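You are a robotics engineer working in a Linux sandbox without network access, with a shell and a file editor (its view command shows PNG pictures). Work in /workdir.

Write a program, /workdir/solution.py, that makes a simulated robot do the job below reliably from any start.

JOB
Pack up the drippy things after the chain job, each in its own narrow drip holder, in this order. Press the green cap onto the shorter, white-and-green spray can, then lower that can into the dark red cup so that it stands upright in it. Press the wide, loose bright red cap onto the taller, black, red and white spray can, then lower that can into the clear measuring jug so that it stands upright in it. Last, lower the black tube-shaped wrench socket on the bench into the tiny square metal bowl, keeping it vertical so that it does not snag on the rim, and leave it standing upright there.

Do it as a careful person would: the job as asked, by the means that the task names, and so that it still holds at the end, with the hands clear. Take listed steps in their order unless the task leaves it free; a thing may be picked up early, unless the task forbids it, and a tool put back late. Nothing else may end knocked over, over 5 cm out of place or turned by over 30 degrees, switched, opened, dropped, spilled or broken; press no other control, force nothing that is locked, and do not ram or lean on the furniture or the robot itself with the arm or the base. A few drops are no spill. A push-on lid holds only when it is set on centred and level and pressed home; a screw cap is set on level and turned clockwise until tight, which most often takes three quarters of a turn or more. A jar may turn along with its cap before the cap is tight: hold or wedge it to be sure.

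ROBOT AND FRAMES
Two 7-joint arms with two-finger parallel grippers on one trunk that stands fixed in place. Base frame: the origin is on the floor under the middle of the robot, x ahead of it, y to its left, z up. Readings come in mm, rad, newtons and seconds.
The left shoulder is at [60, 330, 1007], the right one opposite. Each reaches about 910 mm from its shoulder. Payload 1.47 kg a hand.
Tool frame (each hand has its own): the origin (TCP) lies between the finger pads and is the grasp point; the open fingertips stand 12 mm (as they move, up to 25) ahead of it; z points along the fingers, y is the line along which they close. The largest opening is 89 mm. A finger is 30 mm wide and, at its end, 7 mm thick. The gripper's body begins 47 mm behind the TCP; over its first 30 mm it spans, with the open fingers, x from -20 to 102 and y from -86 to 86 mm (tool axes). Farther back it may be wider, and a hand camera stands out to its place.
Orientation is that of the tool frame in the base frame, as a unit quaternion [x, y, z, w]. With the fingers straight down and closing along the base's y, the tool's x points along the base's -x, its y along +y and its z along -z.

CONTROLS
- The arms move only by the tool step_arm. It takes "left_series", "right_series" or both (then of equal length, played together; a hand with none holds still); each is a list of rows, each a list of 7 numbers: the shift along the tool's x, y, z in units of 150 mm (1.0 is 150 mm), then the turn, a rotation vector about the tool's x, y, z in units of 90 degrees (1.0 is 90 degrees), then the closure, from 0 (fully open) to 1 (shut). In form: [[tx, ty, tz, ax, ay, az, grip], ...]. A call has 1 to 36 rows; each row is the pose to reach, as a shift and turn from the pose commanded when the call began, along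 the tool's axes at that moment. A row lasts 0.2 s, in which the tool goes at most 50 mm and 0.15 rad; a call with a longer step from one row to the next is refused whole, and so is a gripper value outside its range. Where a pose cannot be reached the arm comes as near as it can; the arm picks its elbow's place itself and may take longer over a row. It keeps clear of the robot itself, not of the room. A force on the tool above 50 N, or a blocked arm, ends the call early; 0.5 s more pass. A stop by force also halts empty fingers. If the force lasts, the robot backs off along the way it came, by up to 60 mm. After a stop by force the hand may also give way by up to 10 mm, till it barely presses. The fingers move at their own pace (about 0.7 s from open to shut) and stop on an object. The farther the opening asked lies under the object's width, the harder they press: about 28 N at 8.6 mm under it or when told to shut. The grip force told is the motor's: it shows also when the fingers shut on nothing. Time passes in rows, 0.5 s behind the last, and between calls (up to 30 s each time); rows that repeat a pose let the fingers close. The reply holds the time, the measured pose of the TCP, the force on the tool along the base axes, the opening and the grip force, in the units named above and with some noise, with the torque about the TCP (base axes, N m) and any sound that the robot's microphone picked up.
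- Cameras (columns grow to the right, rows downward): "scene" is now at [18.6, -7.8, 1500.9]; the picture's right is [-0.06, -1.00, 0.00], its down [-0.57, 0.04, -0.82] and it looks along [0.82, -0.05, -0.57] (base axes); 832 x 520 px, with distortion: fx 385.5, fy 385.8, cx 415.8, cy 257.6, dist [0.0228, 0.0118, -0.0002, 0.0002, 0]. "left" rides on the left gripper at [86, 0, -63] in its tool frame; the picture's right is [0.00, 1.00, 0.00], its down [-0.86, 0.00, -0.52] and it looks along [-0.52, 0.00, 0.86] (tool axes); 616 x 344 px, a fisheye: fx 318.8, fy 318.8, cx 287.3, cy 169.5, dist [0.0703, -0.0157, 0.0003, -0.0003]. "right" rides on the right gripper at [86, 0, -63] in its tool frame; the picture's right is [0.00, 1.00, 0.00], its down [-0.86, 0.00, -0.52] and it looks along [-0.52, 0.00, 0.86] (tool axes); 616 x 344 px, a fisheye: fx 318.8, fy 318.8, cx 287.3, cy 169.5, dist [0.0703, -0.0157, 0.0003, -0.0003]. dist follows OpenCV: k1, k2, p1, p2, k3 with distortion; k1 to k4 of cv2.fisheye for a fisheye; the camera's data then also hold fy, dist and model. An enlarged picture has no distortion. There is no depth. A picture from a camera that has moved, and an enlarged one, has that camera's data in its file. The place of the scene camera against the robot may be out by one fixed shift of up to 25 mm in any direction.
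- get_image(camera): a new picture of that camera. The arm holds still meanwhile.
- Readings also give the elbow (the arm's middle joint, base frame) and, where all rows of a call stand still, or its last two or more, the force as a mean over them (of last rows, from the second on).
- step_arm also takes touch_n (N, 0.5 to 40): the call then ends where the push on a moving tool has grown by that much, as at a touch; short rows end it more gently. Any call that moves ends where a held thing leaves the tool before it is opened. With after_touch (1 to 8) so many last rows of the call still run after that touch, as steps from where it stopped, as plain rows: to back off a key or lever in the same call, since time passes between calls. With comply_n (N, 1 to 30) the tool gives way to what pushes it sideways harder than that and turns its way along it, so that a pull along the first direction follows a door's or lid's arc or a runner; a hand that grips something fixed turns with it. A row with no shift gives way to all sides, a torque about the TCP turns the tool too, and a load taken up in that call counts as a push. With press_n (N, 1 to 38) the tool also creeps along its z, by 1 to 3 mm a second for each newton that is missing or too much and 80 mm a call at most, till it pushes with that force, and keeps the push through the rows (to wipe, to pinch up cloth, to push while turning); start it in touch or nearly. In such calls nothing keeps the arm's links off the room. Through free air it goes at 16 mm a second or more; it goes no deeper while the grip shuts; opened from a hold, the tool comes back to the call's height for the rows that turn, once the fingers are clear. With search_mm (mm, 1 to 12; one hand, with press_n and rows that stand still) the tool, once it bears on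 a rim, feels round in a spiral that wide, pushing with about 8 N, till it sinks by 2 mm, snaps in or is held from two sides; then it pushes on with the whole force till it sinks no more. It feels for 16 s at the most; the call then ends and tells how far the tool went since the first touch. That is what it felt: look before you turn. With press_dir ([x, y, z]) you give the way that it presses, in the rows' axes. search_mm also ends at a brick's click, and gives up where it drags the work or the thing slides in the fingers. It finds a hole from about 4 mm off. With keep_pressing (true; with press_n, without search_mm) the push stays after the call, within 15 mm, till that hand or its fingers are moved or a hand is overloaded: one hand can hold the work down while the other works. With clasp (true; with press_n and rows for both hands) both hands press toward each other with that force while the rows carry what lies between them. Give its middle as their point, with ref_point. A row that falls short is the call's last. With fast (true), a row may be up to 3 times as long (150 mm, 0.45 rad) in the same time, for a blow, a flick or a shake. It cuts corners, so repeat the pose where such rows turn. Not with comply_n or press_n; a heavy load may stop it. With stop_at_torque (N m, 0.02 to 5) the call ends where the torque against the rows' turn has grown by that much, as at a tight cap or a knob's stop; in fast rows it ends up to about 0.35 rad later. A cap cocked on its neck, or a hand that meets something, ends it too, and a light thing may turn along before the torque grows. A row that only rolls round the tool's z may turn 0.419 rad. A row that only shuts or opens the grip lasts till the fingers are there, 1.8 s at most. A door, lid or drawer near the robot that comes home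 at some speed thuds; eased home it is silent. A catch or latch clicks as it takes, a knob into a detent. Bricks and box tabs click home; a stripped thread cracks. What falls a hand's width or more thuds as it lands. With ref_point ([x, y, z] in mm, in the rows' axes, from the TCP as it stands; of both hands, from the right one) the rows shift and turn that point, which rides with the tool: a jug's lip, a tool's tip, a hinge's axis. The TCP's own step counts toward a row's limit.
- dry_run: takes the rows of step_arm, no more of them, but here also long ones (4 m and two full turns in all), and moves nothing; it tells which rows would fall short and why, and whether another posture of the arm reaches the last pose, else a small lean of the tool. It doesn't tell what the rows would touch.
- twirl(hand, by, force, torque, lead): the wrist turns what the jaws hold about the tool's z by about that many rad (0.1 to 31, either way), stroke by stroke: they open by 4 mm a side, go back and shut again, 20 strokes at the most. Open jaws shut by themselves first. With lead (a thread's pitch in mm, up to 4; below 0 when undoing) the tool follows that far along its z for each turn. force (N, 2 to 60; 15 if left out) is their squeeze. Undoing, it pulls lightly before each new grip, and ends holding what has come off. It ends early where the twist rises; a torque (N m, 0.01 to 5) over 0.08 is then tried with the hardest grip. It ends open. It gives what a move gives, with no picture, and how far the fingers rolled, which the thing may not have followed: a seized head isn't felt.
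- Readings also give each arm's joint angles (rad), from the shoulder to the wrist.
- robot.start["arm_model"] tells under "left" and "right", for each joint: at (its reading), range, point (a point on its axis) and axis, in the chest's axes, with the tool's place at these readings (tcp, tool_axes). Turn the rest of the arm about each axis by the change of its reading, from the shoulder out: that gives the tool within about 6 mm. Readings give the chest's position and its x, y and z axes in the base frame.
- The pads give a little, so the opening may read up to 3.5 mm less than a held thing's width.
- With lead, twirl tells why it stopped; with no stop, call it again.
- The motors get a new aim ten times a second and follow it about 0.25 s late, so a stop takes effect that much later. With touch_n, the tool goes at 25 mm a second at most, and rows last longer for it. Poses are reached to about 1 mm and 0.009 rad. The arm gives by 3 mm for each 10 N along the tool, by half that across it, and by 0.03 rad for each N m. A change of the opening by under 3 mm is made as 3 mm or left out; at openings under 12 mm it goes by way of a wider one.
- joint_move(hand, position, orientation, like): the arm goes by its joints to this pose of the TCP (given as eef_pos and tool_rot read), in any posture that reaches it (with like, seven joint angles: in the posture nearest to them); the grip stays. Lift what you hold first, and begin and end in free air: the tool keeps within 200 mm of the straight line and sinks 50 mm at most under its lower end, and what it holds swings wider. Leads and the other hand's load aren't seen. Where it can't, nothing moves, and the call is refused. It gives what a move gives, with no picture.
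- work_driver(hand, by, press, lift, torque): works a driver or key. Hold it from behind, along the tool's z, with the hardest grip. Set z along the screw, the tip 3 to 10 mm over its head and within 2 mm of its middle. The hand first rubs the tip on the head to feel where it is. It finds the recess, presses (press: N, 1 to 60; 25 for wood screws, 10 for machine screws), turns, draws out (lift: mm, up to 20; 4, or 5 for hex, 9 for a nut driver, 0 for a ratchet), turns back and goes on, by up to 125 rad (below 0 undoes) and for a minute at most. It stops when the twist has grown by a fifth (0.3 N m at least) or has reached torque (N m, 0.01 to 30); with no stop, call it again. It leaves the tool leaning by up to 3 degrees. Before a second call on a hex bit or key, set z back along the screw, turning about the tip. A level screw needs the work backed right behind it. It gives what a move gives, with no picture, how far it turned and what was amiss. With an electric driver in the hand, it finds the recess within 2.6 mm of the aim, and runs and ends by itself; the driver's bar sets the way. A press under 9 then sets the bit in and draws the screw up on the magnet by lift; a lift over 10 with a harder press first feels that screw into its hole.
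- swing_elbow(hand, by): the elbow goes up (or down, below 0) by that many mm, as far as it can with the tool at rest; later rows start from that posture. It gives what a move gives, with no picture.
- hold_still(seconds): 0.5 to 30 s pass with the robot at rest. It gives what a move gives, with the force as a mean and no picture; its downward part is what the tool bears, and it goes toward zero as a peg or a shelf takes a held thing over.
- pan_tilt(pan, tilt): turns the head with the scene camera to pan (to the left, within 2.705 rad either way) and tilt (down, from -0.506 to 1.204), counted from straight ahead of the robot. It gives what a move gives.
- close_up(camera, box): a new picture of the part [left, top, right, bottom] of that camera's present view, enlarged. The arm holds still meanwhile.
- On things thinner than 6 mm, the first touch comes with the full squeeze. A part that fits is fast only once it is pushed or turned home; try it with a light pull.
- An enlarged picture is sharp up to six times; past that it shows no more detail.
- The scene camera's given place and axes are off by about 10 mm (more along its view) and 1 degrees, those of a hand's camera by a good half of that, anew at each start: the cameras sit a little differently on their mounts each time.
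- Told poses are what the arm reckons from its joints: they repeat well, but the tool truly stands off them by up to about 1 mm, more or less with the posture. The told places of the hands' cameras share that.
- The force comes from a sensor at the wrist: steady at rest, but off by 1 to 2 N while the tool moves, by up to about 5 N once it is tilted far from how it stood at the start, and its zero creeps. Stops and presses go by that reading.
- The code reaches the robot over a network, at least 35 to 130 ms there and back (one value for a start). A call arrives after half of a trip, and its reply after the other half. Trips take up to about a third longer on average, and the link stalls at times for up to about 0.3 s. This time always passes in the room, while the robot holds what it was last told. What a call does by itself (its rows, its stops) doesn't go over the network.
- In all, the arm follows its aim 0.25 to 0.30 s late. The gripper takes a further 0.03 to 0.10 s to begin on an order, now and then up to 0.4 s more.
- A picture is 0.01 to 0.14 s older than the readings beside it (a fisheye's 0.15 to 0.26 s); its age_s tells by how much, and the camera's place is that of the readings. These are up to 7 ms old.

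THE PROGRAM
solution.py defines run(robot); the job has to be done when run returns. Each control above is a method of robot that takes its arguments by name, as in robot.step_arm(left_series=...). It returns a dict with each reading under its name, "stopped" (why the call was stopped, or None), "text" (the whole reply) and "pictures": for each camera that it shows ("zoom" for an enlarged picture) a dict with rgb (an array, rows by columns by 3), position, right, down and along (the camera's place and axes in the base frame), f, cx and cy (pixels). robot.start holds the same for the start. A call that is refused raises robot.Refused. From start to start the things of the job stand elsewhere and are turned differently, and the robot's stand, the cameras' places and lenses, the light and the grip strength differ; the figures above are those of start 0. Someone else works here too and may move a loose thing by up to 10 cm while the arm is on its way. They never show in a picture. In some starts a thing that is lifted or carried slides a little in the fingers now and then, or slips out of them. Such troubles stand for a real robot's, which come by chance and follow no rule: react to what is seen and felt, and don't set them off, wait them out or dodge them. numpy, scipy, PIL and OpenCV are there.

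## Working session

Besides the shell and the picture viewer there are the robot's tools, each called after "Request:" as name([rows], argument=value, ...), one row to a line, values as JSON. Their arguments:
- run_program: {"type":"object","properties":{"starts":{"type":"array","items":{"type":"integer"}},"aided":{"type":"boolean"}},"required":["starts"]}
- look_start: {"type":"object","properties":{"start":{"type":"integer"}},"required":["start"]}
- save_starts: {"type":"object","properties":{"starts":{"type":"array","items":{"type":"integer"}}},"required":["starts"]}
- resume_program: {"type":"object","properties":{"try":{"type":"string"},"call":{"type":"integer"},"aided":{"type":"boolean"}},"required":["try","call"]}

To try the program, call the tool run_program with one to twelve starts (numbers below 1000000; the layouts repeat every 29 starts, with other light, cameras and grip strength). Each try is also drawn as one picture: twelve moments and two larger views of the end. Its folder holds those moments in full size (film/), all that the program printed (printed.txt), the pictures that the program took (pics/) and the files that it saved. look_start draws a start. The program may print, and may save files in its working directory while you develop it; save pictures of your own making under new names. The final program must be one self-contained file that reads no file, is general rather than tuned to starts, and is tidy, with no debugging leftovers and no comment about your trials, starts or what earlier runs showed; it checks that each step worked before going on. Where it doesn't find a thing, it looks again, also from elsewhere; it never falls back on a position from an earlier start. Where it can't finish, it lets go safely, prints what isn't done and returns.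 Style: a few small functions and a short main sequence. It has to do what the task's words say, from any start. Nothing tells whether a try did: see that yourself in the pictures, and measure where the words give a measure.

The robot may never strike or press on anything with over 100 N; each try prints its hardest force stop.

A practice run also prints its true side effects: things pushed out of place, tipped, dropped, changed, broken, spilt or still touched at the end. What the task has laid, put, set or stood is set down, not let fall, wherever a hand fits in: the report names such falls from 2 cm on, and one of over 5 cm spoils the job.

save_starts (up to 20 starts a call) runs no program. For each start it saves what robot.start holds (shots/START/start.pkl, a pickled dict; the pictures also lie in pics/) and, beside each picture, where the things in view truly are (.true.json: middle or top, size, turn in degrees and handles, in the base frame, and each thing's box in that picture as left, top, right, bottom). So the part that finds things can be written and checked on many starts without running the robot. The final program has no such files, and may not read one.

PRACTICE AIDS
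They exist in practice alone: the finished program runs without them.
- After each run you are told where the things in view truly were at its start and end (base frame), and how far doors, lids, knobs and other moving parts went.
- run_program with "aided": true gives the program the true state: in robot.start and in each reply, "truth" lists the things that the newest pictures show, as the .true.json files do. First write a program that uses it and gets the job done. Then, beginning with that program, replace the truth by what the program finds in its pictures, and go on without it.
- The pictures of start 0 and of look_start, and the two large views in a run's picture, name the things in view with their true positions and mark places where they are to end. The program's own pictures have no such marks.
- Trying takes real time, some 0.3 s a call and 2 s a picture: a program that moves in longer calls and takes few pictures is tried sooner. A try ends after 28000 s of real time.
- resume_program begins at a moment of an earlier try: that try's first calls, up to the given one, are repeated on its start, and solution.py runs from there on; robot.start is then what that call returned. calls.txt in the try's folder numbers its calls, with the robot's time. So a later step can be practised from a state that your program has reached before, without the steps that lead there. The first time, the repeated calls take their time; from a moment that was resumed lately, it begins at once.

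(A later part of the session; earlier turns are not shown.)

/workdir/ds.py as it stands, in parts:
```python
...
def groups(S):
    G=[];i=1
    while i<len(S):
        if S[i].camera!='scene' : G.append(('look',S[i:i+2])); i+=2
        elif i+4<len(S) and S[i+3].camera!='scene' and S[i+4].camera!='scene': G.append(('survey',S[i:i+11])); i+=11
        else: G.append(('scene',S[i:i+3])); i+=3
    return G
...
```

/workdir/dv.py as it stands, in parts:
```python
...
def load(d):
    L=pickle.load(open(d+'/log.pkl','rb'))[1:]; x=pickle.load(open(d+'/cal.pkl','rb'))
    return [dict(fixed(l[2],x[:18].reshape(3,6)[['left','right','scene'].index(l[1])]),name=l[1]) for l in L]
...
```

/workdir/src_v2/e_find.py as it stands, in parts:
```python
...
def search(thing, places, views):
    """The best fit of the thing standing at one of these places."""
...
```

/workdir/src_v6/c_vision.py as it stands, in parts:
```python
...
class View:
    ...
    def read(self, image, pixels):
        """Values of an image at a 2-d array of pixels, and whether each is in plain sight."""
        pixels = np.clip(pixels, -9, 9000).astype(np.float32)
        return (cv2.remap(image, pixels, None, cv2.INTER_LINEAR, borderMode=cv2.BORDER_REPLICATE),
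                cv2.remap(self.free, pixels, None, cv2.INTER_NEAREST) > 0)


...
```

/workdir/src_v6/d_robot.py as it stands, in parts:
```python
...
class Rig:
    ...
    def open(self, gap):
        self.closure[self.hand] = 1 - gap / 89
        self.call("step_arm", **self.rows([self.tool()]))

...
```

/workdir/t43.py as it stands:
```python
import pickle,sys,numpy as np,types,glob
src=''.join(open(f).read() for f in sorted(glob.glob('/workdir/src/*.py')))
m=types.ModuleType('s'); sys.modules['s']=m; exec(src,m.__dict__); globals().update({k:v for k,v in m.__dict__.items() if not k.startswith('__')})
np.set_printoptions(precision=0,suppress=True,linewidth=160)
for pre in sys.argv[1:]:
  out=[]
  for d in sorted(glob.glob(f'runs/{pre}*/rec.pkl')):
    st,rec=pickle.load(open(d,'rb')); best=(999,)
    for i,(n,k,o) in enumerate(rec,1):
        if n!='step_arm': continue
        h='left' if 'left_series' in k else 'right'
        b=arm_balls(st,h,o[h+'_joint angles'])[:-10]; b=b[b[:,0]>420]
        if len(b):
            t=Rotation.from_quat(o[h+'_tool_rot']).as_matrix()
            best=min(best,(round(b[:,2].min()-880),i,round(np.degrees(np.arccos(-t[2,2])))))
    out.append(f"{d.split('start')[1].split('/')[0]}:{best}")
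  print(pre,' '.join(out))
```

```bash
cd /workdir && cat src/a_head.py src/b_things.py src/d_robot.py
```

```text
"""Cap two spray cans, then stand them and a wrench socket in their drip holders.

Lengths are in mm, forces in N. A pose is a 4 x 4 matrix in the base frame; a thing's
own frame has its origin in the middle of its foot and z along its axis.
"""
import copy
import itertools
from dataclasses import dataclass, replace

import cv2
import numpy as np
from scipy import ndimage, signal
from scipy.optimize import least_squares
from scipy.spatial.transform import Rotation

BENCH = 820.0                      # height of the bench top
AREA = (400, 1000, -700, 700)      # x and y range in which things are looked for
UP = np.array([0.0, 0.0, 1.0])
SIDES = {"left": 1, "right": -1}


class Trouble(Exception):
    """A step did not go as expected."""


# ---------------------------------------------------------------- poses

def pose(position=(0, 0, 0), rotvec=(0, 0, 0)):
    matrix = np.eye(4)
    matrix[:3, :3] = cv2.Rodrigues(np.array(rotvec, float))[0]
    matrix[:3, 3] = position
    return matrix


def apply(matrix, points):
    return np.asarray(points) @ matrix[:3, :3].T + matrix[:3, 3]


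def headed(position, yaw):
    return pose(position, np.radians(yaw) * UP)


def raised(matrix, height):
    return pose(height * UP) @ matrix


def swung(matrix, point, turn):
    return pose(point, turn) @ pose(-point) @ matrix


def apart(here, there):
    """The level distance between two points."""
    return np.linalg.norm((here - there)[:2])


def rotvec(matrix):
    return Rotation.from_matrix(matrix[:3, :3]).as_rotvec()


def tool_pose(position, yaw, lean):
    """Fingers down, leaning by `lean` degrees toward the heading `yaw`, camera on top."""
    matrix = pose(position)
    matrix[:3, :3] = Rotation.from_euler("ZYX", [yaw, -lean, 180], degrees=True).as_matrix()
    return matrix


def blend(start, goal, share):
    between = start @ pose(rotvec=share * rotvec(np.linalg.inv(start) @ goal))
    between[:3, 3] = start[:3, 3] + share * (goal - start)[:3, 3]
    return between


def distance(start, goal):
    """How far (mm) and by what turn (rad) two poses lie apart."""
    return np.linalg.norm((goal - start)[:3, 3]), np.linalg.norm(rotvec(np.linalg.inv(start) @ goal))


def stepped(corners, step):
    """Poses on the straight lines from the first corner through the others, at most `step` apart."""
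    poses = []
    for start, goal in zip(corners, corners[1:]):
        shift, turn = distance(start, goal)
        count = int(max(shift / step, turn / 0.12)) + 1
        poses += [blend(start, goal, (i + 1) / count) for i in range(count)]
    return poses


# ---------------------------------------------------------------- the things

# In the job's order: what is to stand on what, and how high over that one's foot.
SEATS = {"green cap": ("short can", 130), "short can": ("cup", 4),
         "red cap": ("tall can", 147.5), "tall can": ("jug", 3), "socket": ("bowl", 3)}


@dataclass(eq=False)
class Thing:
    name: str
    profile: list           # (height, radius, whether an edge shows there), from the foot up
    colour: str             # how it stands out from the wood ...
    cue: tuple              # ... within this (height, radius)
    grip: float = 0.0       # how high over its foot the fingers end when it is held from above ...
    waist: float = 0.0      # ... and when it is held from the side, if its holder is low enough for that
    turns: tuple = (0,)     # turns about its axis that look different
    pose: np.ndarray = None
    missing: bool = True
    parts: tuple = ()       # of a capped can: the can and the cap

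    @property
    def height(self):
        return max(ring[0] for ring in self.profile)

    @property
    def radius(self):
        return max(ring[1] for ring in self.profile)

    @property
    def foot(self):
        return self.pose[:3, 3]

    @property
    def middle(self):
        return apply(self.pose, self.height / 2 * UP)

    @property
    def top(self):
        return apply(self.pose, self.height * UP)

    @property
    def peak(self):
        """The height of its highest point, however it rests."""
        return mesh(self)[0][..., 2].max()

    @property
    def heading(self):
        """Where the top of a lying thing points, in degrees."""
        return np.degrees(np.arctan2(self.pose[1, 2], self.pose[0, 2]))

    @property
    def is_cap(self):
        return self.name.endswith("cap")

    @property
    def upright(self):
        return self.pose[2, 2] > 0.95


def can_profile(seam):
    return [(0, 31, 0), (4.5, 31.9, 1), (seam - 3.6, 31.9, 1), (seam + 0.2, 30.6, 0), (seam + 10, 25, 0),
            (seam + 18, 16.1, 1), (seam + 18.5, 13, 1), (seam + 18.5, 8.5, 0), (seam + 29.3, 8.1, 1)]


def cap_profile(height):
    return [(0, 31, 1), (0, 32.7, 1), (height - 4.2, 31.6, 0), (height - 2, 30.7, 0), (height, 27.5, 0)]


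def make_things():
    things = [
        Thing("tall can", can_profile(148.5), "grey", (158, 26), grip=148),
        Thing("short can", can_profile(130.5), "grey", (140, 26), grip=125, waist=82),
        Thing("green cap", cap_profile(45.6), "green", (30, 33), grip=4.5),
        Thing("red cap", cap_profile(51), "red", (33, 33), grip=4.5),
        Thing("cup", [(0.5, 40.5, 1), (44.5, 45.2, 1), (44.5, 42.3, 1)], "crimson", (30, 44)),
        Thing("socket", [(0, 7, 1), (0, 13.8, 1), (39.8, 14, 1), (39.8, 8.9, 1)], "black", (24, 14), grip=23,
              turns=(0, 20, 40)),
        Thing("bowl", [(1, 19, 1), (23.3, 19.7, 1), (23.5, 17.5, 1)], "dull", (15, 23), turns=(0, 30, 60)),
        Thing("jug", [(2, 49, 1), (145, 59, 1)], "clear", (145, 59), turns=range(0, 360, 8)),
    ]
    return {thing.name: thing for thing in things}


def capped(can, cap, seam):
    profile = can.profile[:3] + [(seam + z, radius, edge) for z, radius, edge in cap.profile[1:]]
    return replace(can, profile=profile, colour=cap.colour, cue=(seam + cap.cue[0], cap.cue[1]), parts=(can, cap))


def lying(thing):
    """The pose of a thing that lies on its side over the origin, with its top toward x."""
    return pose(thing.radius * UP, (0, np.pi / 2, 0)) @ pose(-thing.height / 2 * UP)


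def by_waist(thing, tool):
    """Whether the tool holds a thing well down its side."""
    return thing.peak - tool[2, 3] > 50


def mesh(thing):
    """Rings of surface points from the middle of the foot to that of the top, and which are edges."""
    corners = [(thing.profile[0][0], 0.1, 0), *thing.profile, (thing.profile[-1][0], 0.1, 0)]
    rings = []
    for low, high in zip(corners, corners[1:]):
        steps = int(abs(high[0] - low[0]) // 4) + 1
        rings += [(*np.add(low[:2], np.subtract(high[:2], low[:2]) * i / steps), low[2] and not i)
                  for i in range(steps)]
    z, radius, edge = np.array(rings + corners[-1:], float).T[..., None]
    angle = np.linspace(0, 2 * np.pi, 48, endpoint=False)
    if thing.name == "bowl":
        radius = radius / np.linalg.norm([np.cos(angle), np.sin(angle)], 8, axis=0)
    if thing.name == "socket":
        radius = radius / np.cos((angle % (np.pi / 3) - np.pi / 6) * (radius < 12) * (z > 0))
    if thing.name == "jug":
        radius = radius * (1 + 0.23 * np.exp(-((angle - np.pi) / 0.3) ** 2) * (z / thing.height) ** 8)
    points = np.dstack([radius * np.cos(angle), radius * np.sin(angle), z + 0 * angle])
    return apply(thing.pose, points), edge > 0


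def posts(thing):
    """Upright cylinders (x, y, radius, top) that enclose a thing."""
    parts = [(0, 0, z, thing.radius) for z in np.linspace(0, thing.height, 7)]
    parts += {"jug": [(72, 0, 0, 15), (90, 0, 0, 15), (-55, 0, 0, 20)], "bowl": [(0, 0, 0, 26)]}.get(thing.name, [])
    parts = np.array(parts)
    return np.c_[apply(thing.pose, parts[:, :3])[:, :2], parts[:, 3], np.full(len(parts), thing.peak)]


def outline(thing, eye):
    """Points and directions of the edges that a thing shows to a camera at `eye`."""
    points, edge = mesh(thing)
    around, along = np.roll(points, -1, 1) - points, np.diff(points, axis=0)
    normal = np.cross(around[1:] + around[:-1], along)
    front = np.sum(normal * (eye - points[1:] - around[1:] / 2), 2) > 0
    below, above = front[:-1], front[1:]
    rim = edge[1:-1] & (below | above | (thing.colour == "clear")) | (below != above)
    side = front != np.roll(front, 1, 1)
    edges = [((points + around / 2)[1:-1][rim], around[1:-1][rim]), ((points[:-1] + along / 2)[side], along[side])]
    if thing.name == "jug":
        edges += handle_outline(thing, eye)
    return map(np.vstack, zip(*edges))


def handle_outline(jug, eye):
    spine = np.vstack([np.linspace((62, 0, 133), (86, 0, 133), 14), np.linspace((96, 0, 116), (94, 0, 35), 26)])
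    ways = np.repeat([(1, 0, 0), (0, 0, -1)], (14, 26), 0)
    across = np.cross(ways, apply(np.linalg.inv(jug.pose), eye) - spine) * (6.5, 10.5, 6.5)
    across *= (6.5, 10.5, 6.5) / np.linalg.norm(across, axis=1, keepdims=True)
    return [(apply(jug.pose, spine + sign * across), ways @ jug.pose[:3, :3].T) for sign in (1, -1)]


# ---------------------------------------------------------------- the robot

def finger_length(gap):
    """How far the fingertips stand ahead of the TCP."""
    return np.interp(gap, (0, 30, 66, 89), (25.3, 25.9, 20.9, 13.4))


def open_gap(thing):
    return 2 * thing.radius + 16


def hand_balls(tool, gap):
    """Balls (x, y, z, radius) that cover a hand with its camera."""
    tip, half = finger_length(gap), gap / 2
    balls = [(x, half + 4.5, tip - back, 5.5) for x in (-10, 0, 10) for back in (5, 14, 23)]
    balls += [(-6, half + 10, -16, 11), (6, half + 10, -16, 11), (0, half + 22, -38, 15), (0, half / 2 + 48, -58, 17),
              (0, 12, -67, 21), (0, 35, -67, 21), (0, 25, -97, 32), (0, 15, -130, 38), (0, 15, -165, 42),
              (-45, 10, -98, 20), (-45, 10, -120, 20)]
    balls += [(x, -y, z, radius) for x, y, z, radius in balls]
    balls = np.array(balls + [(88, 0, -85, 27), (55, 0, -118, 16), (0, 0, -205, 45), (0, 0, -247, 48)])
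    return np.c_[apply(tool, balls[:, :3]), balls[:, 3]]


def shoulder(hand):
    return np.array([60, 330 * SIDES[hand], 1007])


def wrist(tool, toward):
    """The wrist's middle, which stands off the tool's axis on the side of `toward`."""
    side = apply(np.linalg.inv(tool), toward)[:2]
    return apply(tool, [*(76 * side / np.linalg.norm(side)), -247])


def link_balls(start, end):
    return np.c_[np.linspace(start, end, 10), np.full(10, 60)]


def kinematics(start, hand, angles):
    """At these joint angles: the tool's pose, and each joint's place and axis."""
    model, chain, points, axes = start["arm_model"][hand], pose(start["chest position"]), [], []
    for point, axis, turn in zip(np.array(model["point"]), np.array(model["axis"]), np.subtract(angles, model["at"])):
        points.append(apply(chain, point))
        axes.append(chain[:3, :3] @ axis)
        chain = chain @ swung(pose(), point, turn * axis)
    tool = pose(model["tcp"])
    tool[:3, :3] = np.transpose(model["tool_axes"])
    return chain @ tool, np.array(points), np.array(axes)


def arm_balls(start, hand, angles):
    """Balls that cover an arm's links. The forearm stands off the elbow and bulges to one side of the wrist."""
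    _, points, axes = kinematics(start, hand, angles)
    forearm, bulge = (points[3] - points[4]) @ axes[4] * axes[4], 70 * SIDES[hand] * axes[5]
    corners = [*points[1:4], *(points[4] + [forearm, 0.6 * forearm, 0.3 * forearm + bulge, bulge]), *points[5:]]
    return np.vstack([link_balls(*link) for link in zip(corners, corners[1:])])


class Rig:
    """The robot, with what is known about its cameras and the things."""

    def __init__(self, robot):
        self.robot, self.state = robot, dict(robot.start)
        self.things, self.surveys, self.vain_tries = make_things(), 0, 0
        self.mounts, self.wood, self.overview = {}, {}, None
        self.room, self.front = None, np.inf
        self.closure, self.hand = dict.fromkeys(SIDES, 0.0), "left"
        self.held, self.in_hand, self.taken_from, self.retrying = None, None, None, False
        self.snapped, self.popped, self.aim, self.failed = False, False, pose(), []
        self.before_fall, self.knocks = {}, {}

    def call(self, control, **arguments):
        try:
            reply = getattr(self.robot, control)(**arguments)
        except self.robot.Refused as refusal:
            raise Trouble(f"{control} was refused: {refusal}")
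        self.state.update(reply)
        for sound in reply.get("heard", "").split(", "):
            self.snapped |= sound == "snap"
            self.popped = sound == "pop" or self.popped and sound != "snap"
        if self.held:
            self.check_hold()
        return reply

    def check_hold(self):
        """Follow the held thing. If it is gone, it will be looked for first on the bench below."""
        thing, thing.pose = self.held, self.tool() @ self.in_hand
        if abs(self.gap() - 2 * thing.radius) > 6 or self.state[f"{self.hand}_grasp_force"] < 6:
            thing.missing, thing.pose = True, pose((*thing.middle[:2], BENCH))
            self.note_holders()
            self.release()
            raise Trouble(f"the {thing.name} has left the fingers")

    def note_holders(self):
        """Remember where the holders stood, as a thing that falls or slides down may knock them."""
        self.before_fall = {thing: thing.foot.copy() for thing in self.things.values()
                            if not (thing.grip or thing.missing)}

    def release(self):
        """Open the fingers. A cap that has come loose is from now on a thing of its own again."""
        thing, self.held = self.held, None
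        self.open(open_gap(thing))
        if self.popped and thing.parts:
            can, cap = thing.parts
            can.pose, cap.pose = thing.pose, thing.pose @ pose((thing.height - cap.height) * UP)
            can.missing = cap.missing = thing.missing
            self.things.update({can.name: can, cap.name: cap})
            self.snapped = self.popped = False

    def balk(self, reason):
        """Give up the pose that the hand is working toward, and shun it from now on."""
        self.failed.append(self.aim)
        raise Trouble(reason)

    def tool(self, hand=None):
        hand = hand or self.hand
        return pose(self.state[f"{hand}_eef_pos"], Rotation.from_quat(self.state[f"{hand}_tool_rot"]).as_rotvec())

    def gap(self, hand=None):
        return self.state[f"{hand or self.hand}_finger_gap"]

    def force(self):
        return np.array(self.state[f"{self.hand}_ft_force"])

    def rows(self, poses, hand=None):
        hand = hand or self.hand
        steps = [np.linalg.inv(self.tool(hand)) @ goal for goal in poses]
        return {f"{hand}_series": [[*(step[:3, 3] / 150), *(rotvec(step) / (np.pi / 2)), self.closure[hand]]
                                   for step in steps]}

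    def move(self, *goals, step=35, **options):
        """Go through these poses in straight lines; tell why the hand stopped early, if it did."""
        poses = stepped([self.tool(), *goals], step)
        for first in range(0, len(poses), 36):
            stopped = self.call("step_arm", **self.rows(poses[first:first + 36]), **options)["stopped"]
            if stopped:
                return stopped
        return None

    def glide(self, *goals, step=35):
        if self.move(*goals, step=step):
            self.balk("the hand met something")

    def align(self, goal, within=1.0):
        for _ in range(3):
            shift, turn = distance(self.tool(), goal)
            if shift < within and turn < within / 70:
                return
            self.glide(goal, step=15)
        if distance(self.tool(), goal)[0] > 3 + within:
            self.balk("the hand does not get there")

    def settle(self):
        """Wait till the hand is at rest, so that its told pose holds for the next pictures."""
        for _ in range(5):
            before = self.tool()
            self.call("hold_still", seconds=0.5)
            if distance(before, self.tool())[0] < 1.5:
                return

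    def open(self, gap):
        self.closure[self.hand] = 1 - gap / 89
        self.call("step_arm", **self.rows([self.tool()]))

    def picture(self, camera, points=None):
        """A picture, enlarged on `points` where they are given, with the robot masked."""
        if points is None:
            view = View(camera, self.call("get_image", camera=camera)["pictures"][camera])
        else:
            pixels = np.clip(self.overview.project(points), 0, self.overview.free.shape[::-1])
            box = [int(value) for value in (*pixels.min(0), *pixels.max(0))]
            view = View(camera, self.call("close_up", camera=camera, box=box)["pictures"]["zoom"])
        view.pose, view.wood = view.pose @ self.mounts.get(camera, pose()), self.wood.get(camera)
        for hand in SIDES:
            balls = np.vstack([hand_balls(self.tool(hand), self.gap(hand)),
                               arm_balls(self.robot.start, hand, self.state[f"{hand}_joint angles"])])
            view = view.covered(ball[:3] + ball[3] * BALL for ball in balls)
        return view


BALL = Rotation.create_group("I").apply([0.3, 0.2, 0.93])


def box_corners(x, y, heights):
    return np.array(list(itertools.product(x, y, np.add(heights, BENCH))))
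```

```bash
cd /workdir && cat src/e_find.py src/f_plan.py
```

```text
# ---------------------------------------------------------------- finding the things

ON_BENCH = [(20, 0, 0, 0, 0, 0), (0, 20, 0, 0, 0, 0), (0, 0, 0, 0, 0, 0.5)]
TIPPED = [(0, 0, 3, 0, 0, 0), (0, 0, 0, 0.02, 0, 0), (0, 0, 0, 0, 0.02, 0)]
ABSENT, LIKELY, SURE = 0.02, 0.08, 0.12        # how well an outline fits
LOOKOUTS = [(540, 400, 1200, 30, 31), (620, 290, 1100, 0, 10), (600, 120, 1200, -10, 40), (560, 130, 1100, -70, 31)]
LOOKOUT_SHIFTS = [(0, 0, 0), (60, 70, 30), (-50, -40, 50)]


def views_of(rig, thing, views):
    """The views with what stands before or around the thing masked."""
    def depth(other, view):
        return np.inf if other.missing else np.linalg.norm(other.top - view.eye)

    def rim_round(inner):
        return max([0] + [other.top[2] for other in solid if not (other.grip or inner.missing)
                          and other is not inner and apart(other.foot, inner.foot) < other.radius])

    solid = [other for other in rig.things.values() if other.colour != "clear" and not other.missing]
    bodies = {other: mesh(other)[0][mesh(other)[0][..., 2] > rim_round(other)] for other in solid}
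    others = [other for other in solid if other.name != thing.name]
    views = [view.covered(bodies[other] for other in others if depth(other, view) < depth(thing, view))
             for view in views]
    for view in views:
        view.hidden_below = rim_round(thing)
    return views


def updated(old, new):
    """Two measures that nearly agree are averaged."""
    return blend(old, new, 0.5) if old is not None and all(np.less(distance(old, new), (4, 0.2))) else new


def places_near(rig, thing, views, within):
    """The likely places on the bench, at most `within` from where the thing was."""
    return [place for place in likely_places(thing, views)
            if thing.pose is None or apart(place, thing.foot) < within and place[0] > rig.front - 70]


def search_standing(rig, thing, views, within):
    views = views_of(rig, thing, views)
    places = places_near(rig, thing, views, within)[:12]
    starts = [headed(place, turn) for place in places for turn in thing.turns[:3]]
    score, found = best_fits(thing, starts, views, ON_BENCH)[0]
    if score > ABSENT and thing.turns[3:]:
        stayed = not thing.missing and distance(thing.pose, found)[0] < 5
        starts = [thing.pose] if stayed else [headed(found[:3, 3], turn) for turn in thing.turns]
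        return best_fits(thing, starts, views, ON_BENCH)[0]
    return score, found


def search_seated(rig, thing, views, within):
    """The best fit of the thing standing where the job wants it."""
    name, floor = SEATS[thing.name]
    target = rig.things[name]
    if target.missing or not target.upright or apart(target.foot, thing.foot) > within:
        return 0, None
    guess = replace(thing, pose=raised(target.pose, floor), missing=False)
    shifts = itertools.product((-3, 0, 3), (-3, 0, 3), [0])
    starts = [headed(guess.foot + shift, turn) for shift in shifts for turn in thing.turns]
    score, found = best_fits(guess, starts, views_of(rig, guess, views), ON_BENCH)[0]
    return score * (score > SURE), found


def search_fallen(rig, thing, views, within):
    """The best fit of the thing lying on its side."""
    if within < np.inf:
        return 0, None
    views = views_of(rig, thing, views)
    places = places_near(rig, replace(thing, cue=(thing.radius, thing.cue[1])), views, within)[:4]
    on_side = lying(thing) @ pose((thing.height / 2 - 0.9 * thing.cue[0]) * UP)
    starts = [headed(place, turn) @ on_side for place in places for turn in range(0, 360, 8)]
    starts = [found @ pose(along * UP) for _, found in best_fits(thing, starts, views, ON_BENCH)[:-1][:8]
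              for along in range(-35, 36, 7)]
    score, found = best_fits(thing, starts, views, ON_BENCH + TIPPED)[0]
    return score * (score > SURE), found


def find(rig, thing, views, within=np.inf):
    """Put the thing where these views show it, at most `within` from where it was, or mark it missing."""
    last, searches = thing.pose, [search_standing]
    score, best = 0, None
    if last is not None:
        score, best = fit(thing, last, views_of(rig, thing, views), ON_BENCH + TIPPED * (not thing.upright))
        searches += [search_seated, search_fallen] * (thing.name in SEATS)
        if last[2, 2] < -0.9 and not thing.missing:
            searches.remove(search_standing)
    if score is None and not thing.missing:
        return
    if thing.missing or score < SURE:
        bar = 0 if thing.missing else max(1.3 * score, LIKELY)
        match, found = max([search(rig, thing, views, within) for search in searches], key=lambda result: result[0])
        if match > max(bar, score or 0):
            score, best = match, found
    if (score or 0) > LIKELY:
        thing.pose, thing.missing = updated(last, best), False
    elif not thing.missing:
        thing.missing = score < ABSENT


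def check_way_up(rig, cap, views):
    """The outline does not tell whether a cap stands upside down, but the shade inside it does."""
    glows = [top_glow(view, cap) for view in views_of(rig, cap, views) if view.camera == "scene"]
    glows = [glow for glow in glows if glow is not None]
    if glows and cap.pose[2, 2] * (np.mean(glows) - 0.13) < 0:
        cap.pose = cap.pose @ pose(cap.height * UP, (np.pi, 0, 0))


def find_all(rig, views, within=np.inf):
    for thing in rig.things.values():
        if thing is not rig.held:
            find(rig, thing, views, within)
        if thing.is_cap and not (rig.held or thing.missing) and abs(thing.pose[2, 2]) > 0.95:
            check_way_up(rig, thing, views)


def bench_pictures(rig):
    return [rig.picture("scene", box_corners((420, 920), (y - 220, y + 220), (0, 110))) for y in (-350, 0, 350)]


def hand_pictures(rig, hand, shift):
    rig.hand, views = hand, []
    for x, y, z, yaw, lean in LOOKOUTS:
        rig.glide(tool_pose(np.add((x, y, z), shift) * (1, SIDES[hand], 1), SIDES[hand] * yaw, lean))
        rig.settle()
        views.append(rig.picture(hand))
    rig.glide(home_pose(hand))
    swing_home(rig, hand)
    return views


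def survey(rig):
    """Look over the bench with all cameras, each time from other places, and find everything."""
    shift, rig.surveys = LOOKOUT_SHIFTS[rig.surveys % len(LOOKOUT_SHIFTS)], rig.surveys + 1
    views = bench_pictures(rig) + hand_pictures(rig, "left", shift) + hand_pictures(rig, "right", shift)
    if not rig.mounts:
        rig.mounts = calibrate(views)
        for view in (rig.overview, *views):
            view.pose = view.pose @ rig.mounts[view.camera]
        rig.wood = {camera: wood_colour([view for view in views if view.camera == camera]) for camera in rig.mounts}
    for view in views:
        view.wood = rig.wood[view.camera]
    find_all(rig, views)
    for thing in rig.things.values():
        if not thing.missing and thing.upright:
            rig.front = min(rig.front, thing.foot[0] - thing.radius)
    rig.room = bare_room(views, rig.front)


def look(rig, thing):
    """Check from close by where a thing is, and how the held one sits in the fingers."""
    rig.settle()
    before = thing.top
    points = np.vstack([ring for shown in (thing, rig.held or thing) for ring in mesh(shown)[0]])
    views = [rig.picture(rig.hand), rig.picture("scene", np.vstack([points + (50, 70, 0), points - (50, 70, 30)]))]
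    if rig.held:
        measure_hold(rig, views)
    if thing is not rig.held:
        find(rig, thing, views, within=130)
        if thing.missing or np.linalg.norm(thing.top - before) > 12:
            raise Trouble(f"the {thing.name} is not where it was")


def measure_hold(rig, views):
    """A held thing can slide down the pads and swing between them, a can that was taken lying very far."""
    thing, tool = rig.held, rig.tool()
    views, (x, y, z, tcp) = views_of(rig, thing, views), tool[:3].T
    axis = thing.pose[:3, 2]
    turns = [(*np.cross(turn, thing.middle - tcp), *turn) for turn in (0.02 * y, 0.005 * np.cross(y, axis))]
    freedoms = [(*x, 0, 0, 0), (*0.5 * y, 0, 0, 0), (*z, 0, 0, 0), (0, 0, 0, *0.1 * axis), *turns]
    stayed, best = fit(thing, thing.pose, views, freedoms)
    swings = (0,) if by_waist(thing, tool) else (-0.07, 0, 0.07)
    slips = list(itertools.product(np.arange(0, thing.peak - tcp[2] + 32, 6), swings))
    if thing.name.endswith("can") and not rig.taken_from.upright:
        slips += [(0, swing) for swing in np.arange(-1.6, 1.6, 0.1)]
    starts = [swung(raised(thing.pose, -drop), tcp, swing * y) for drop, swing in slips]
    score, found = best_fits(thing, starts, views, np.vstack([freedoms, 2 * np.array(freedoms[:3])]))[0]
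    if score > 0.03 + 1.3 * (stayed or 0):
        stayed, best = score, found
    if (stayed or 0) > LIKELY:
        if thing.foot[2] - best[2, 3] > 20:
            rig.note_holders()
        thing.pose = updated(thing.pose, best)
        rig.in_hand = np.linalg.inv(tool) @ thing.pose


# ---------------------------------------------------------------- planning

HOME_JOINTS = [-0.6, -0.55, 0, 2.05, 0.25, 1.15, -0.55]
LEANS = (15, 23, 30, 38, 45, 53, 60, 68)
REACH = (230, 630)                 # from the shoulder to the wrist, a little short of folded and stretched
MARGIN = 15                        # kept from everything while travelling
CLUTTER = 30                       # height of the flat things that lie about


def home_pose(hand):
    return tool_pose((400, 560 * SIDES[hand], 1200), 0, 31)


def spare_reach(hand, tool):
    stretch = np.linalg.norm(wrist(tool, shoulder(hand)) - shoulder(hand))
    return min(stretch - REACH[0], REACH[1] - stretch)


def body_balls(hand, tool, gap):
    joint = wrist(tool, shoulder(hand) - 400 * UP)
    return np.vstack([hand_balls(tool, gap), link_balls(joint, (joint + shoulder(hand) + 150 * UP) / 2)])


def sag(tool):
    """How far the forearm reaches down among the flat things if the arm takes its lowest posture."""
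    return max(0, BENCH + CLUTTER + 60 + 103 * np.hypot(*tool[:2, 2]) - apply(tool, -247 * UP)[2])


def obstacles(rig, *but):
    return np.vstack([posts(thing) for thing in rig.things.values() if thing.pose is not None and thing not in but])


def gaps_to(balls, cylinders):
    """For each ball and upright cylinder: the gap beside it, and that over its top."""
    beside = np.linalg.norm(balls[:, None, :2] - cylinders[:, :2], axis=2) - cylinders[:, 2]
    return beside - balls[:, 3:], balls[:, 2:3] - balls[:, 3:] - cylinders[:, 3]


def rating(rig, hand, tool, gap, cylinders, lift):
    """How good a pose is to work at, coming from `lift` above; below zero where it will not do."""
    balls, spare = body_balls(hand, tool, gap), min(spare_reach(hand, tool), spare_reach(hand, raised(tool, lift)))
    if spare < 0 or min(balls[:, 2] - balls[:, 3]) < BENCH:
        return -np.inf
    room = np.maximum(*gaps_to(balls, cylinders)).min()
    outward = (tool[:3, 3] - shoulder(hand))[:2]
    twist = distance(tool, tool_pose(tool[:3, 3], np.degrees(np.arctan2(*outward[::-1])), 28))[1]
    doubt = sum(np.exp(-np.dot(distance(failed, tool), (1 / 40, 1))) for failed in rig.failed)
    return min(room, 25) + min(spare, 10) / 2 - 8 * twist - 20 * doubt - sag(tool) / 3 if room > 3 else -np.inf


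def routes(hand, start, goal, gap, cylinders, load=None):
    """Low ways from start to goal, or to just over it, that pass round or over the things, the best first.
    `load` holds the carried thing's points in the tool frame."""
    shift, turn = distance(start, goal)
    shares = np.linspace(0, 1, int(max(shift / 25, turn / 0.15)) + 2)
    sideways = np.cross(UP, (goal - start)[:3, 3]) / (shift + 1)
    ways = []
    for bow in (0, -70, 70, -140, 140) if shift > 120 else (0,):
        poses = [pose(bow * np.sin(np.pi * share) * sideways) @ blend(start, goal, share) for share in shares]
        clear = np.array([tool[2, 3] + lift_needed(hand, tool, gap, cylinders, load) for tool in poses])
        heights = ndimage.maximum_filter1d(clear, 3)
        heights = np.minimum(np.maximum.accumulate(heights), np.maximum.accumulate(heights[::-1])[::-1])
        way = [raised(tool, z - tool[2, 3]) for tool, z in zip([*poses, goal], [*heights, clear[-1]])]
        if all(spare_reach(hand, tool) > 0 for tool in way[2:]):
            ways.append((heights.max() + 0.4 * abs(bow), way))
    return [way for _, way in sorted(ways, key=lambda way: way[0])]


def lift_needed(hand, tool, gap, cylinders, load):
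    balls = body_balls(hand, tool, gap)
    if load is not None:
        balls = np.vstack([balls, np.c_[apply(tool, load), np.zeros(len(load))]])
    beside, over = gaps_to(balls, cylinders)
    lowest = min(over[beside < MARGIN].min(initial=np.inf), min(balls[:, 2] - balls[:, 3]) - BENCH - CLUTTER)
    return max(0, MARGIN - lowest)


def load_points(thing, in_hand):
    return mesh(replace(thing, pose=in_hand))[0][::3, ::3].reshape(-1, 3)


def joints_allow(rig, hand, poses):
    """Whether the arm, moving its joints as little as it can, gets through these poses within their ranges."""
    angles, ranges = rig.state[f"{hand}_joint angles"], np.transpose(rig.robot.start["arm_model"][hand]["range"])
    for goal in stepped([rig.tool(hand), *poses], 35):
        for _ in range(4):
            tool, points, axes = kinematics(rig.robot.start, hand, angles)
            moves = np.c_[np.cross(axes, tool[:3, 3] - points) / 1000, axes]
            miss = np.r_[(goal - tool)[:3, 3] / 1000, rotvec(goal @ np.linalg.inv(tool))]
            change = moves @ np.linalg.solve(moves.T @ moves + 0.02 ** 2 * np.eye(6), miss)
            angles = np.clip(angles + change / max(1, np.abs(change).max() / 0.3), *ranges)
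        if distance(tool, goal)[0] > 8:
            return False
    return True


def arm_follows(rig, hand, poses):
    picks = np.unique(np.linspace(0, len(poses) - 1, 36).astype(int))
    return "fall short" not in rig.call("dry_run", **rig.rows([poses[i] for i in picks], hand))["text"]


def holding_pose(thing, point, yaw, lean):
    """The tool's pose for taking a thing with the pads reaching down to `point`."""
    spare = finger_length(2 * thing.radius) - 20
    height = 20 * np.cos(np.radians(lean)) + 15 * np.sin(np.radians(abs(lean)))
    return tool_pose(point + height * UP, yaw, lean) @ pose((0, 0, -spare))


def lying_hold(thing, spot, turn, lean, roll):
    """The tool's pose for taking a lying thing at `spot` on its axis, tipped by `roll` (rad) about that axis."""
    point, depth = apply(thing.pose, spot * UP), min(thing.radius - 4, 24) - 26 * abs(roll)
    take = holding_pose(thing, point - depth * UP, thing.heading + turn, lean)
    return swung(take, point + 10 * UP, roll * thing.pose[:3, 2])


def palm_clears(thing, take):
    balls = hand_balls(np.linalg.inv(thing.pose) @ take, open_gap(thing))
    return np.maximum(*gaps_to(balls[balls[:, 3] > 20], np.array([(0, 0, thing.radius, thing.height)]))).min() > 8


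def lying_holds(thing):
    """Groups of tool poses that take a lying thing, a capped can always short of its cap."""
    spots, rolls = np.linspace(0.17, 0.65, 5) * thing.height, (0, -0.35, 0.35) if thing.radius > 25 else (0,)
    grips = [(spots, turn, lean, roll) for turn in (0, 180) for lean in (0, 15, 23, 38) for roll in rolls]
    grips += [(spots[-1:], turn, sign * lean, 0) for turn, sign in ((0, -1), (180, 1)) for lean in LEANS[1:7]]
    groups = [[lying_hold(thing, spot, turn, lean, roll) for spot in places] for places, turn, lean, roll in grips]
    return [[take for take in group if palm_clears(thing, take)] for group in groups]


def holds(thing):
    """Groups of tool poses that take a thing as it rests."""
    if abs(thing.pose[2, 2]) < 0.7:
        return lying_holds(thing)
    grips = [(thing.grip, lean) for lean in LEANS] + [(thing.waist, lean) for lean in (68, 75) if thing.waist]
    return [[holding_pose(thing, thing.middle + (height - thing.height / 2) * UP, yaw, lean)
             for yaw in range(0, 360, 10)] for height, lean in grips]


def seating_pose(in_hand, seat):
    """The tool's pose that brings the held thing to `seat`, with the fingers pointing along the seat's x."""
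    grasp = np.linalg.inv(in_hand)
    return seat @ pose(rotvec=-np.arctan2(grasp[1, 2], grasp[0, 2]) * UP) @ grasp


def seats_on(target, floor):
    return [headed(target.foot + floor * UP, yaw) for yaw in range(-130, 131, 10)]


def free_seats(rig, thing, near, within):
    """Poses on the bare bench within a distance of `near`, the closest first, in three lists: standing ones,
    lying ones from which a hand could stand the thing up, and all lying ones."""
    places = [place for place in level_grid(0, 50)[2:7, 3:-2].reshape(-1, 3) if apart(place, near) < within]
    places.sort(key=lambda place: apart(place, near))
    cylinders, spine = obstacles(rig, thing), np.outer(np.linspace(0, thing.height, 5), UP)

    def is_free(seat):
        balls = np.c_[apply(seat, spine), np.full(len(spine), thing.radius + MARGIN)]
        room = ndimage.map_coordinates(rig.room, (balls[:, :2] - AREA[::2]).T / 5, order=0)
        return all(room > balls[:, 3]) and gaps_to(balls, cylinders)[0].min() > MARGIN

    def is_handy(seat):
        take = lying_hold(replace(thing, pose=seat), 0.65 * thing.height, 180, 38, 0)
        return any(rating(rig, hand, take, open_gap(thing), cylinders, 70) > 0 for hand in SIDES)

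    standing = [headed(place, yaw) for place in places for yaw in range(-120, 121, 20)]
    crosswise = [headed(place, yaw) @ lying(thing) for place in places for yaw in (-120, -90, -60, 60, 90, 120)]
    crosswise = list(filter(is_free, crosswise))
    return list(filter(is_free, standing)), list(filter(is_handy, crosswise)), crosswise


def best_of(options, count):
    return sorted([option for option in options if option[0] > -np.inf], key=lambda option: -option[0])[:count]


def rated_seats(rig, hand, thing, in_hand, seats, target):
    """The best (rating, seat) for putting a thing down, in or on the target if there is one."""
    cylinders, options = obstacles(rig, thing, target), []
    for rank, seat in enumerate(seats):
        lift = MARGIN + (target.top[2] - seat[2, 3] if target else CLUTTER)
        put = seating_pose(in_hand, seat)
        options.append((rating(rig, hand, put, open_gap(thing), cylinders, lift) - rank / 50, seat))
    return best_of(options, 20)


def grasp_options(rig, thing, seats, target):
    """Hands and poses with which a thing may be both taken and put, the best first."""
    def insecurity(take):
        return apart(take[:3, 3], thing.middle) / 6 + 40 * abs(take[2, 1]) + 45 * (not by_waist(thing, take))

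    cylinders, options = obstacles(rig, thing), []
    for hand, group in itertools.product(SIDES, holds(thing)):
        takes = [(rating(rig, hand, take, open_gap(thing), cylinders, 70) - insecurity(take), take) for take in group]
        for rated, take in best_of(takes, 3):
            in_hand = np.linalg.inv(take) @ thing.pose
            options += [(rated + more, hand, take, in_hand, seating_pose(in_hand, seat))
                        for more, seat in rated_seats(rig, hand, thing, in_hand, seats, target)[:3]]
    return best_of(options, 60)


def plan_grasp(rig, thing, seats, target=None):
    """The hand and its pose for taking a thing so that it can then be put on one of the seats, if there is a way."""
    for _, hand, take, in_hand, put in grasp_options(rig, thing, seats, target):
        there = routes(hand, rig.tool(hand), take, open_gap(thing), obstacles(rig))
        onward = routes(hand, take, put, 2 * thing.radius, obstacles(rig, thing), load_points(thing, in_hand))
        ways = [[*first, take, *second, put] for first in there[:1] for second in onward[:1]]
        if any(joints_allow(rig, hand, way) and arm_follows(rig, hand, way) for way in ways):
            return hand, take
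    return None


def plan_seat(rig, seats, target=None):
    """The seat on which the held thing can best be put, if there is a way."""
    for _, seat in rated_seats(rig, rig.hand, rig.held, rig.in_hand, seats, target):
        if take_aim(rig, seating_pose(rig.in_hand, seat)):
            return seat
    return None


def plan_press(rig, cap):
    """The pose in which the shut fingertips touch the middle of a cap."""
    tools = [tool_pose(cap.top, yaw, lean) @ pose((13, 0, -24.5)) for yaw in range(-90, 91, 15) for lean in LEANS]
    options = [(rating(rig, rig.hand, raised(tool, 8), 0, obstacles(rig), 30) - 20 * tool[2, 2], tool)
               for tool in tools]
    for _, tool in best_of(options, 10):
        if take_aim(rig, tool):
            return tool
    raise Trouble(f"no way to press on the {cap.name}")


def plan_slide(rig, holder, wanted):
    """As much of the wanted shift as there is room for, for the holder and for the hand over it."""
    cylinders, shift = obstacles(rig, rig.held, holder), pose()

    def room(step):
        return gaps_to(posts(replace(holder, pose=step @ holder.pose))[:, [0, 1, 3, 2]], cylinders)[0].min()

    for step in stepped([pose(), pose(wanted)], 5):
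        tool = step @ rig.tool()
        rated = rating(rig, rig.hand, tool, open_gap(rig.held), cylinders, MARGIN)
        if rated == -np.inf or room(step) < min(MARGIN, room(shift)) or not joints_allow(rig, rig.hand, [tool]):
            break
        shift = step
    return shift[:3, 3]


def take_aim(rig, goal):
    """Make this the pose to work toward; tell whether the hand can get there."""
    rig.aim, way = goal, way_to(rig, goal, goal)
    return way and arm_follows(rig, rig.hand, [*way, goal])


def way_to(rig, goal, *onward):
    """The best way to the goal from which the arm can also go on through the onward poses, if there is one."""
    load = load_points(rig.held, rig.in_hand) if rig.held else None
    ways = routes(rig.hand, rig.tool(), goal, rig.gap(), obstacles(rig, rig.held), load)
    return next((way for way in ways if joints_allow(rig, rig.hand, [*way, *onward])), None)
```

View /workdir/runs/037_start215/film.png

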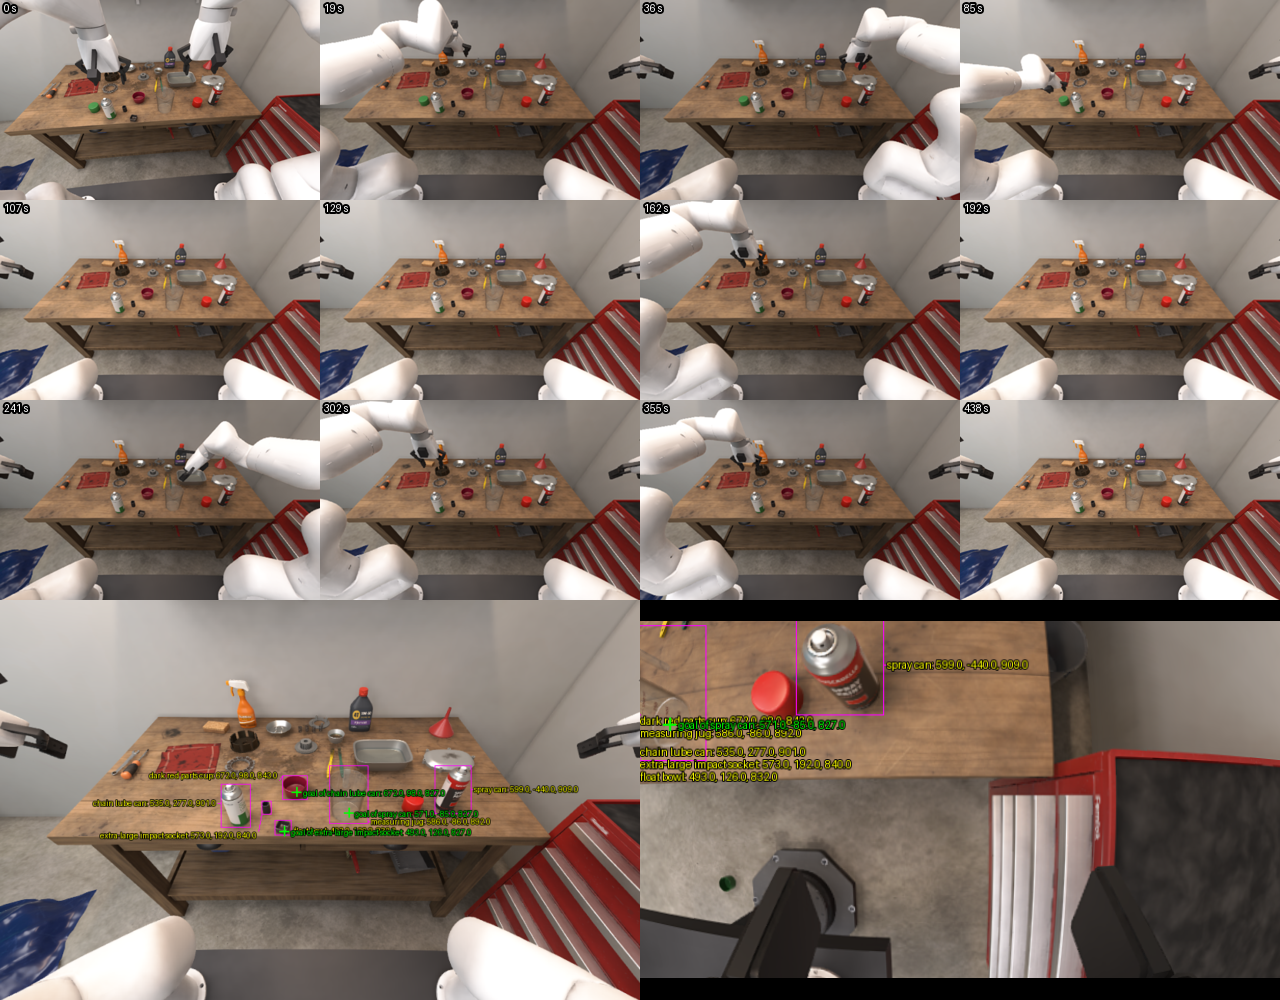

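View /workdir/runs/037_start7/film.png

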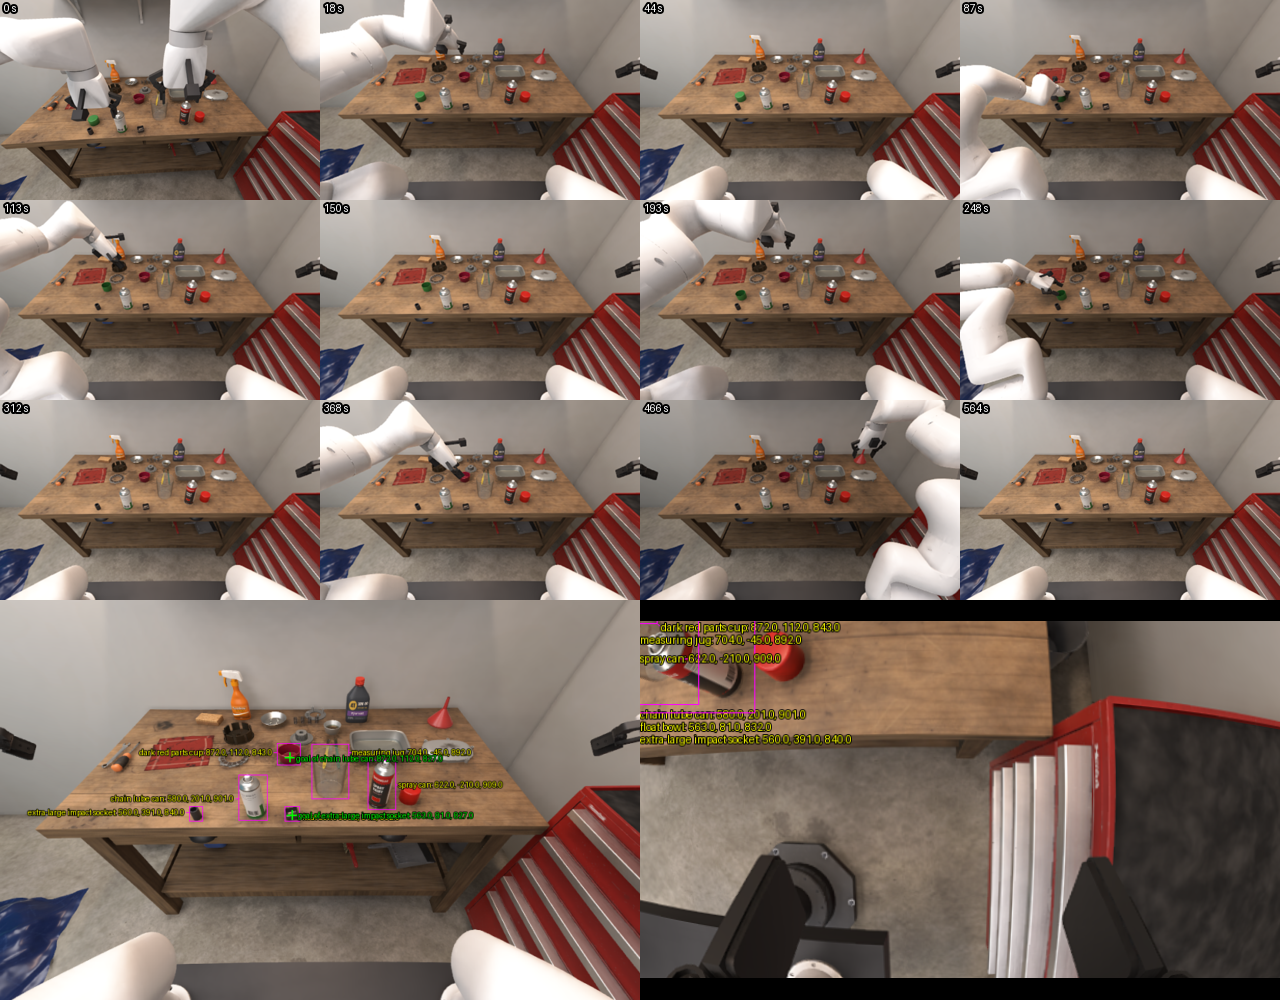

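```bash
cd /workdir && cat t46.py; cat show.py; cat build.sh; python3 t43.py 037 | tail -15
```

```text
import glob,re,collections,os
tot=0; C=collections.defaultdict(list)
for d in sorted(glob.glob('runs/0*')):
    r=int(d[5:8])
    if r<15 or r in (30,31,33,35): continue
    if os.path.exists(d+'/log.txt'):
        L=open(d+'/log.txt').read().split('\n'); tot+=1; seen=set()
        for i,l in enumerate(L):
            m=re.search(r'TROUBLE the (.*) has left the fingers',l)
            if m:
                n=m.group(1); t=next((re.search(r'truetilt (\d+)',x).group(1) for x in L[i:] if f'find {n}' in x and 'truetilt' in x),'?')
                C[n].append(f"{d[5:].replace('_start',':')}={t}")
    elif os.path.exists(d+'/printed.txt'):
        tot+=1
        for m in re.findall(r'the (.*) has left the fingers',open(d+'/printed.txt').read()): C[m].append(f"{d[5:].replace('_start',':')}=u")
print(tot)
for n,v in C.items(): print(n,len(v),' '.join(v))
import sys, pickle, numpy as np
d, a, b = sys.argv[1], int(sys.argv[2]), int(sys.argv[3])
st, rec = pickle.load(open(f'runs/{d}/rec.pkl','rb'))
for i,(n,k,o) in enumerate(rec,1):
    if a<=i<=b:
        h = 'right' if any('right' in str(x) for x in list(k)+[k.get('hand',''),k.get('camera','')]) else 'left' if any('left' in str(x) for x in list(k)+[k.get('hand',''),k.get('camera','')]) else h if 'h' in dir() else 'left'
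        s = k.get(h+'_series')
        print(i, n, o.get('clock'), h[0], len(s) if s else '', o.get(h+'_eef_pos'), 'F', o.get(h+'_ft_force'), 'M', o.get(h+'_moment'), 'gap', o.get(h+'_finger_gap'), o.get(h+'_grasp_force'), o.get('heard',''), (o.get('stopped') or '')[-40:])
#!/bin/bash
cd /workdir; cat src/*.py > solution.py; [ "$1" = final ] || cat dev.py >> solution.py; python3 -m py_compile solution.py && wc -l solution.py
037 103:(108, 192, 68) 116:(47, 105, 68) 14:(145, 123, 68) 18:(111, 124, 68) 205:(124, 108, 68) 212:(91, 106, 69) 215:(168, 48, 23) 218:(69, 145, 69) 22:(110, 108, 68) 220:(77, 89, 68) 3:(91, 106, 69) 7:(72, 102, 45)
```

```bash
cd /workdir && python3 t46.py; cat > t47.py <<'E'
import glob,re,os,pickle,numpy as np
from scipy.spatial.transform import Rotation as R
for d in sorted(glob.glob('runs/0*')):
    r=int(d[5:8])
    if r<15 or r in (30,31,33,35,36) or not os.path.exists(d+'/log.txt') or not os.path.exists(d+'/rec.pkl'): continue
    L=open(d+'/log.txt').read().split('\n')
    ev=[(i,l) for i,l in enumerate(L) if re.search(r'TROUBLE the (.*) has left the fingers',l)]
    if not ev: continue
    st,rec=pickle.load(open(d+'/rec.pkl','rb'))
    for i,l in ev:
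        n=re.search(r'the (.*) has left',l).group(1); c=int(re.match(r'\[(\d+)\]',l).group(1))
        k=c-2
        name,kw,o=rec[k]
        h='left' if any('left' in str(x) for x in list(rec[c-1][1])) else 'right'
        p=np.array(o[h+'_eef_pos']); p0=np.array(rec[k-1][2].get(h+'_eef_pos',rec[k-2][2].get(h+'_eef_pos',p)))
        z=R.from_quat(o[h+'_tool_rot']).as_matrix()[:,2]
        nxt=next((x for x in L[i:] if f'find {n}' in x),'')
        m=re.search(r'\(\[(.*?)\].*truetilt (\d+)',nxt)
        print(d[5:],n,name,'from',p0.round(),'at',p.round(),'lean',round(np.degrees(np.arccos(-z[2]))),'gap',o.get(h+'_finger_gap'),'->', 'MISSING' if 'MISSING' in nxt else m.groups() if m else nxt[:80])
E
python3 t47.py
```

```text
142
tall can 23 015:10=90 020:0=90 020:1=90 020:22=90 020:27=90 020:4=90 020:5=90 020:5=90 021:1=0 021:14=0 021:21=0 021:22=0 021:5=0 021:8=0 022:14=90 022:21=90 023:0=90 023:1=90 023:22=90 023:4=90 027:102=0 028:120=0 032:216=u
red cap 7 015:16=0 026:1=90 029:201=u 034:212=0 034:212=180 036:7=180 036:7=90
green cap 16 015:18=0 021:5=0 023:6=0 026:0=87 026:1=90 026:12=90 026:9=80 027:107=0 034:116=0 034:216=0 036:18=0 036:7=180 037:215=174 037:7=180 037:7=180 037:7=180
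short can 37 018:8=90 018:8=90 020:0=0 020:1=90 020:22=90 020:27=87 020:4=0 020:5=90 021:1=0 021:14=0 021:21=0 021:22=0 021:5=0 021:8=0 022:1=90 022:14=90 022:21=90 022:22=90 022:5=90 022:6=90 023:0=90 023:1=90 023:22=90 023:4=90 023:5=90 023:6=90 025:3=0 028:103=0 028:116=90 029:205=u 032:215=u 032:216=u 032:218=u 032:218=u 032:218=u 032:218=u 032:220=u
socket 1 026:1=0Traceback (most recent call last):
  File "/workdir/t47.py", line 15, in <module>
    p=np.array(o[h+'_eef_pos']); p0=np.array(rec[k-1][2].get(h+'_eef_pos',rec[k-2][2].get(h+'_eef_pos',p)))
               ~^^^^^^^^^^^^^^
KeyError: 'right_eef_pos'
```

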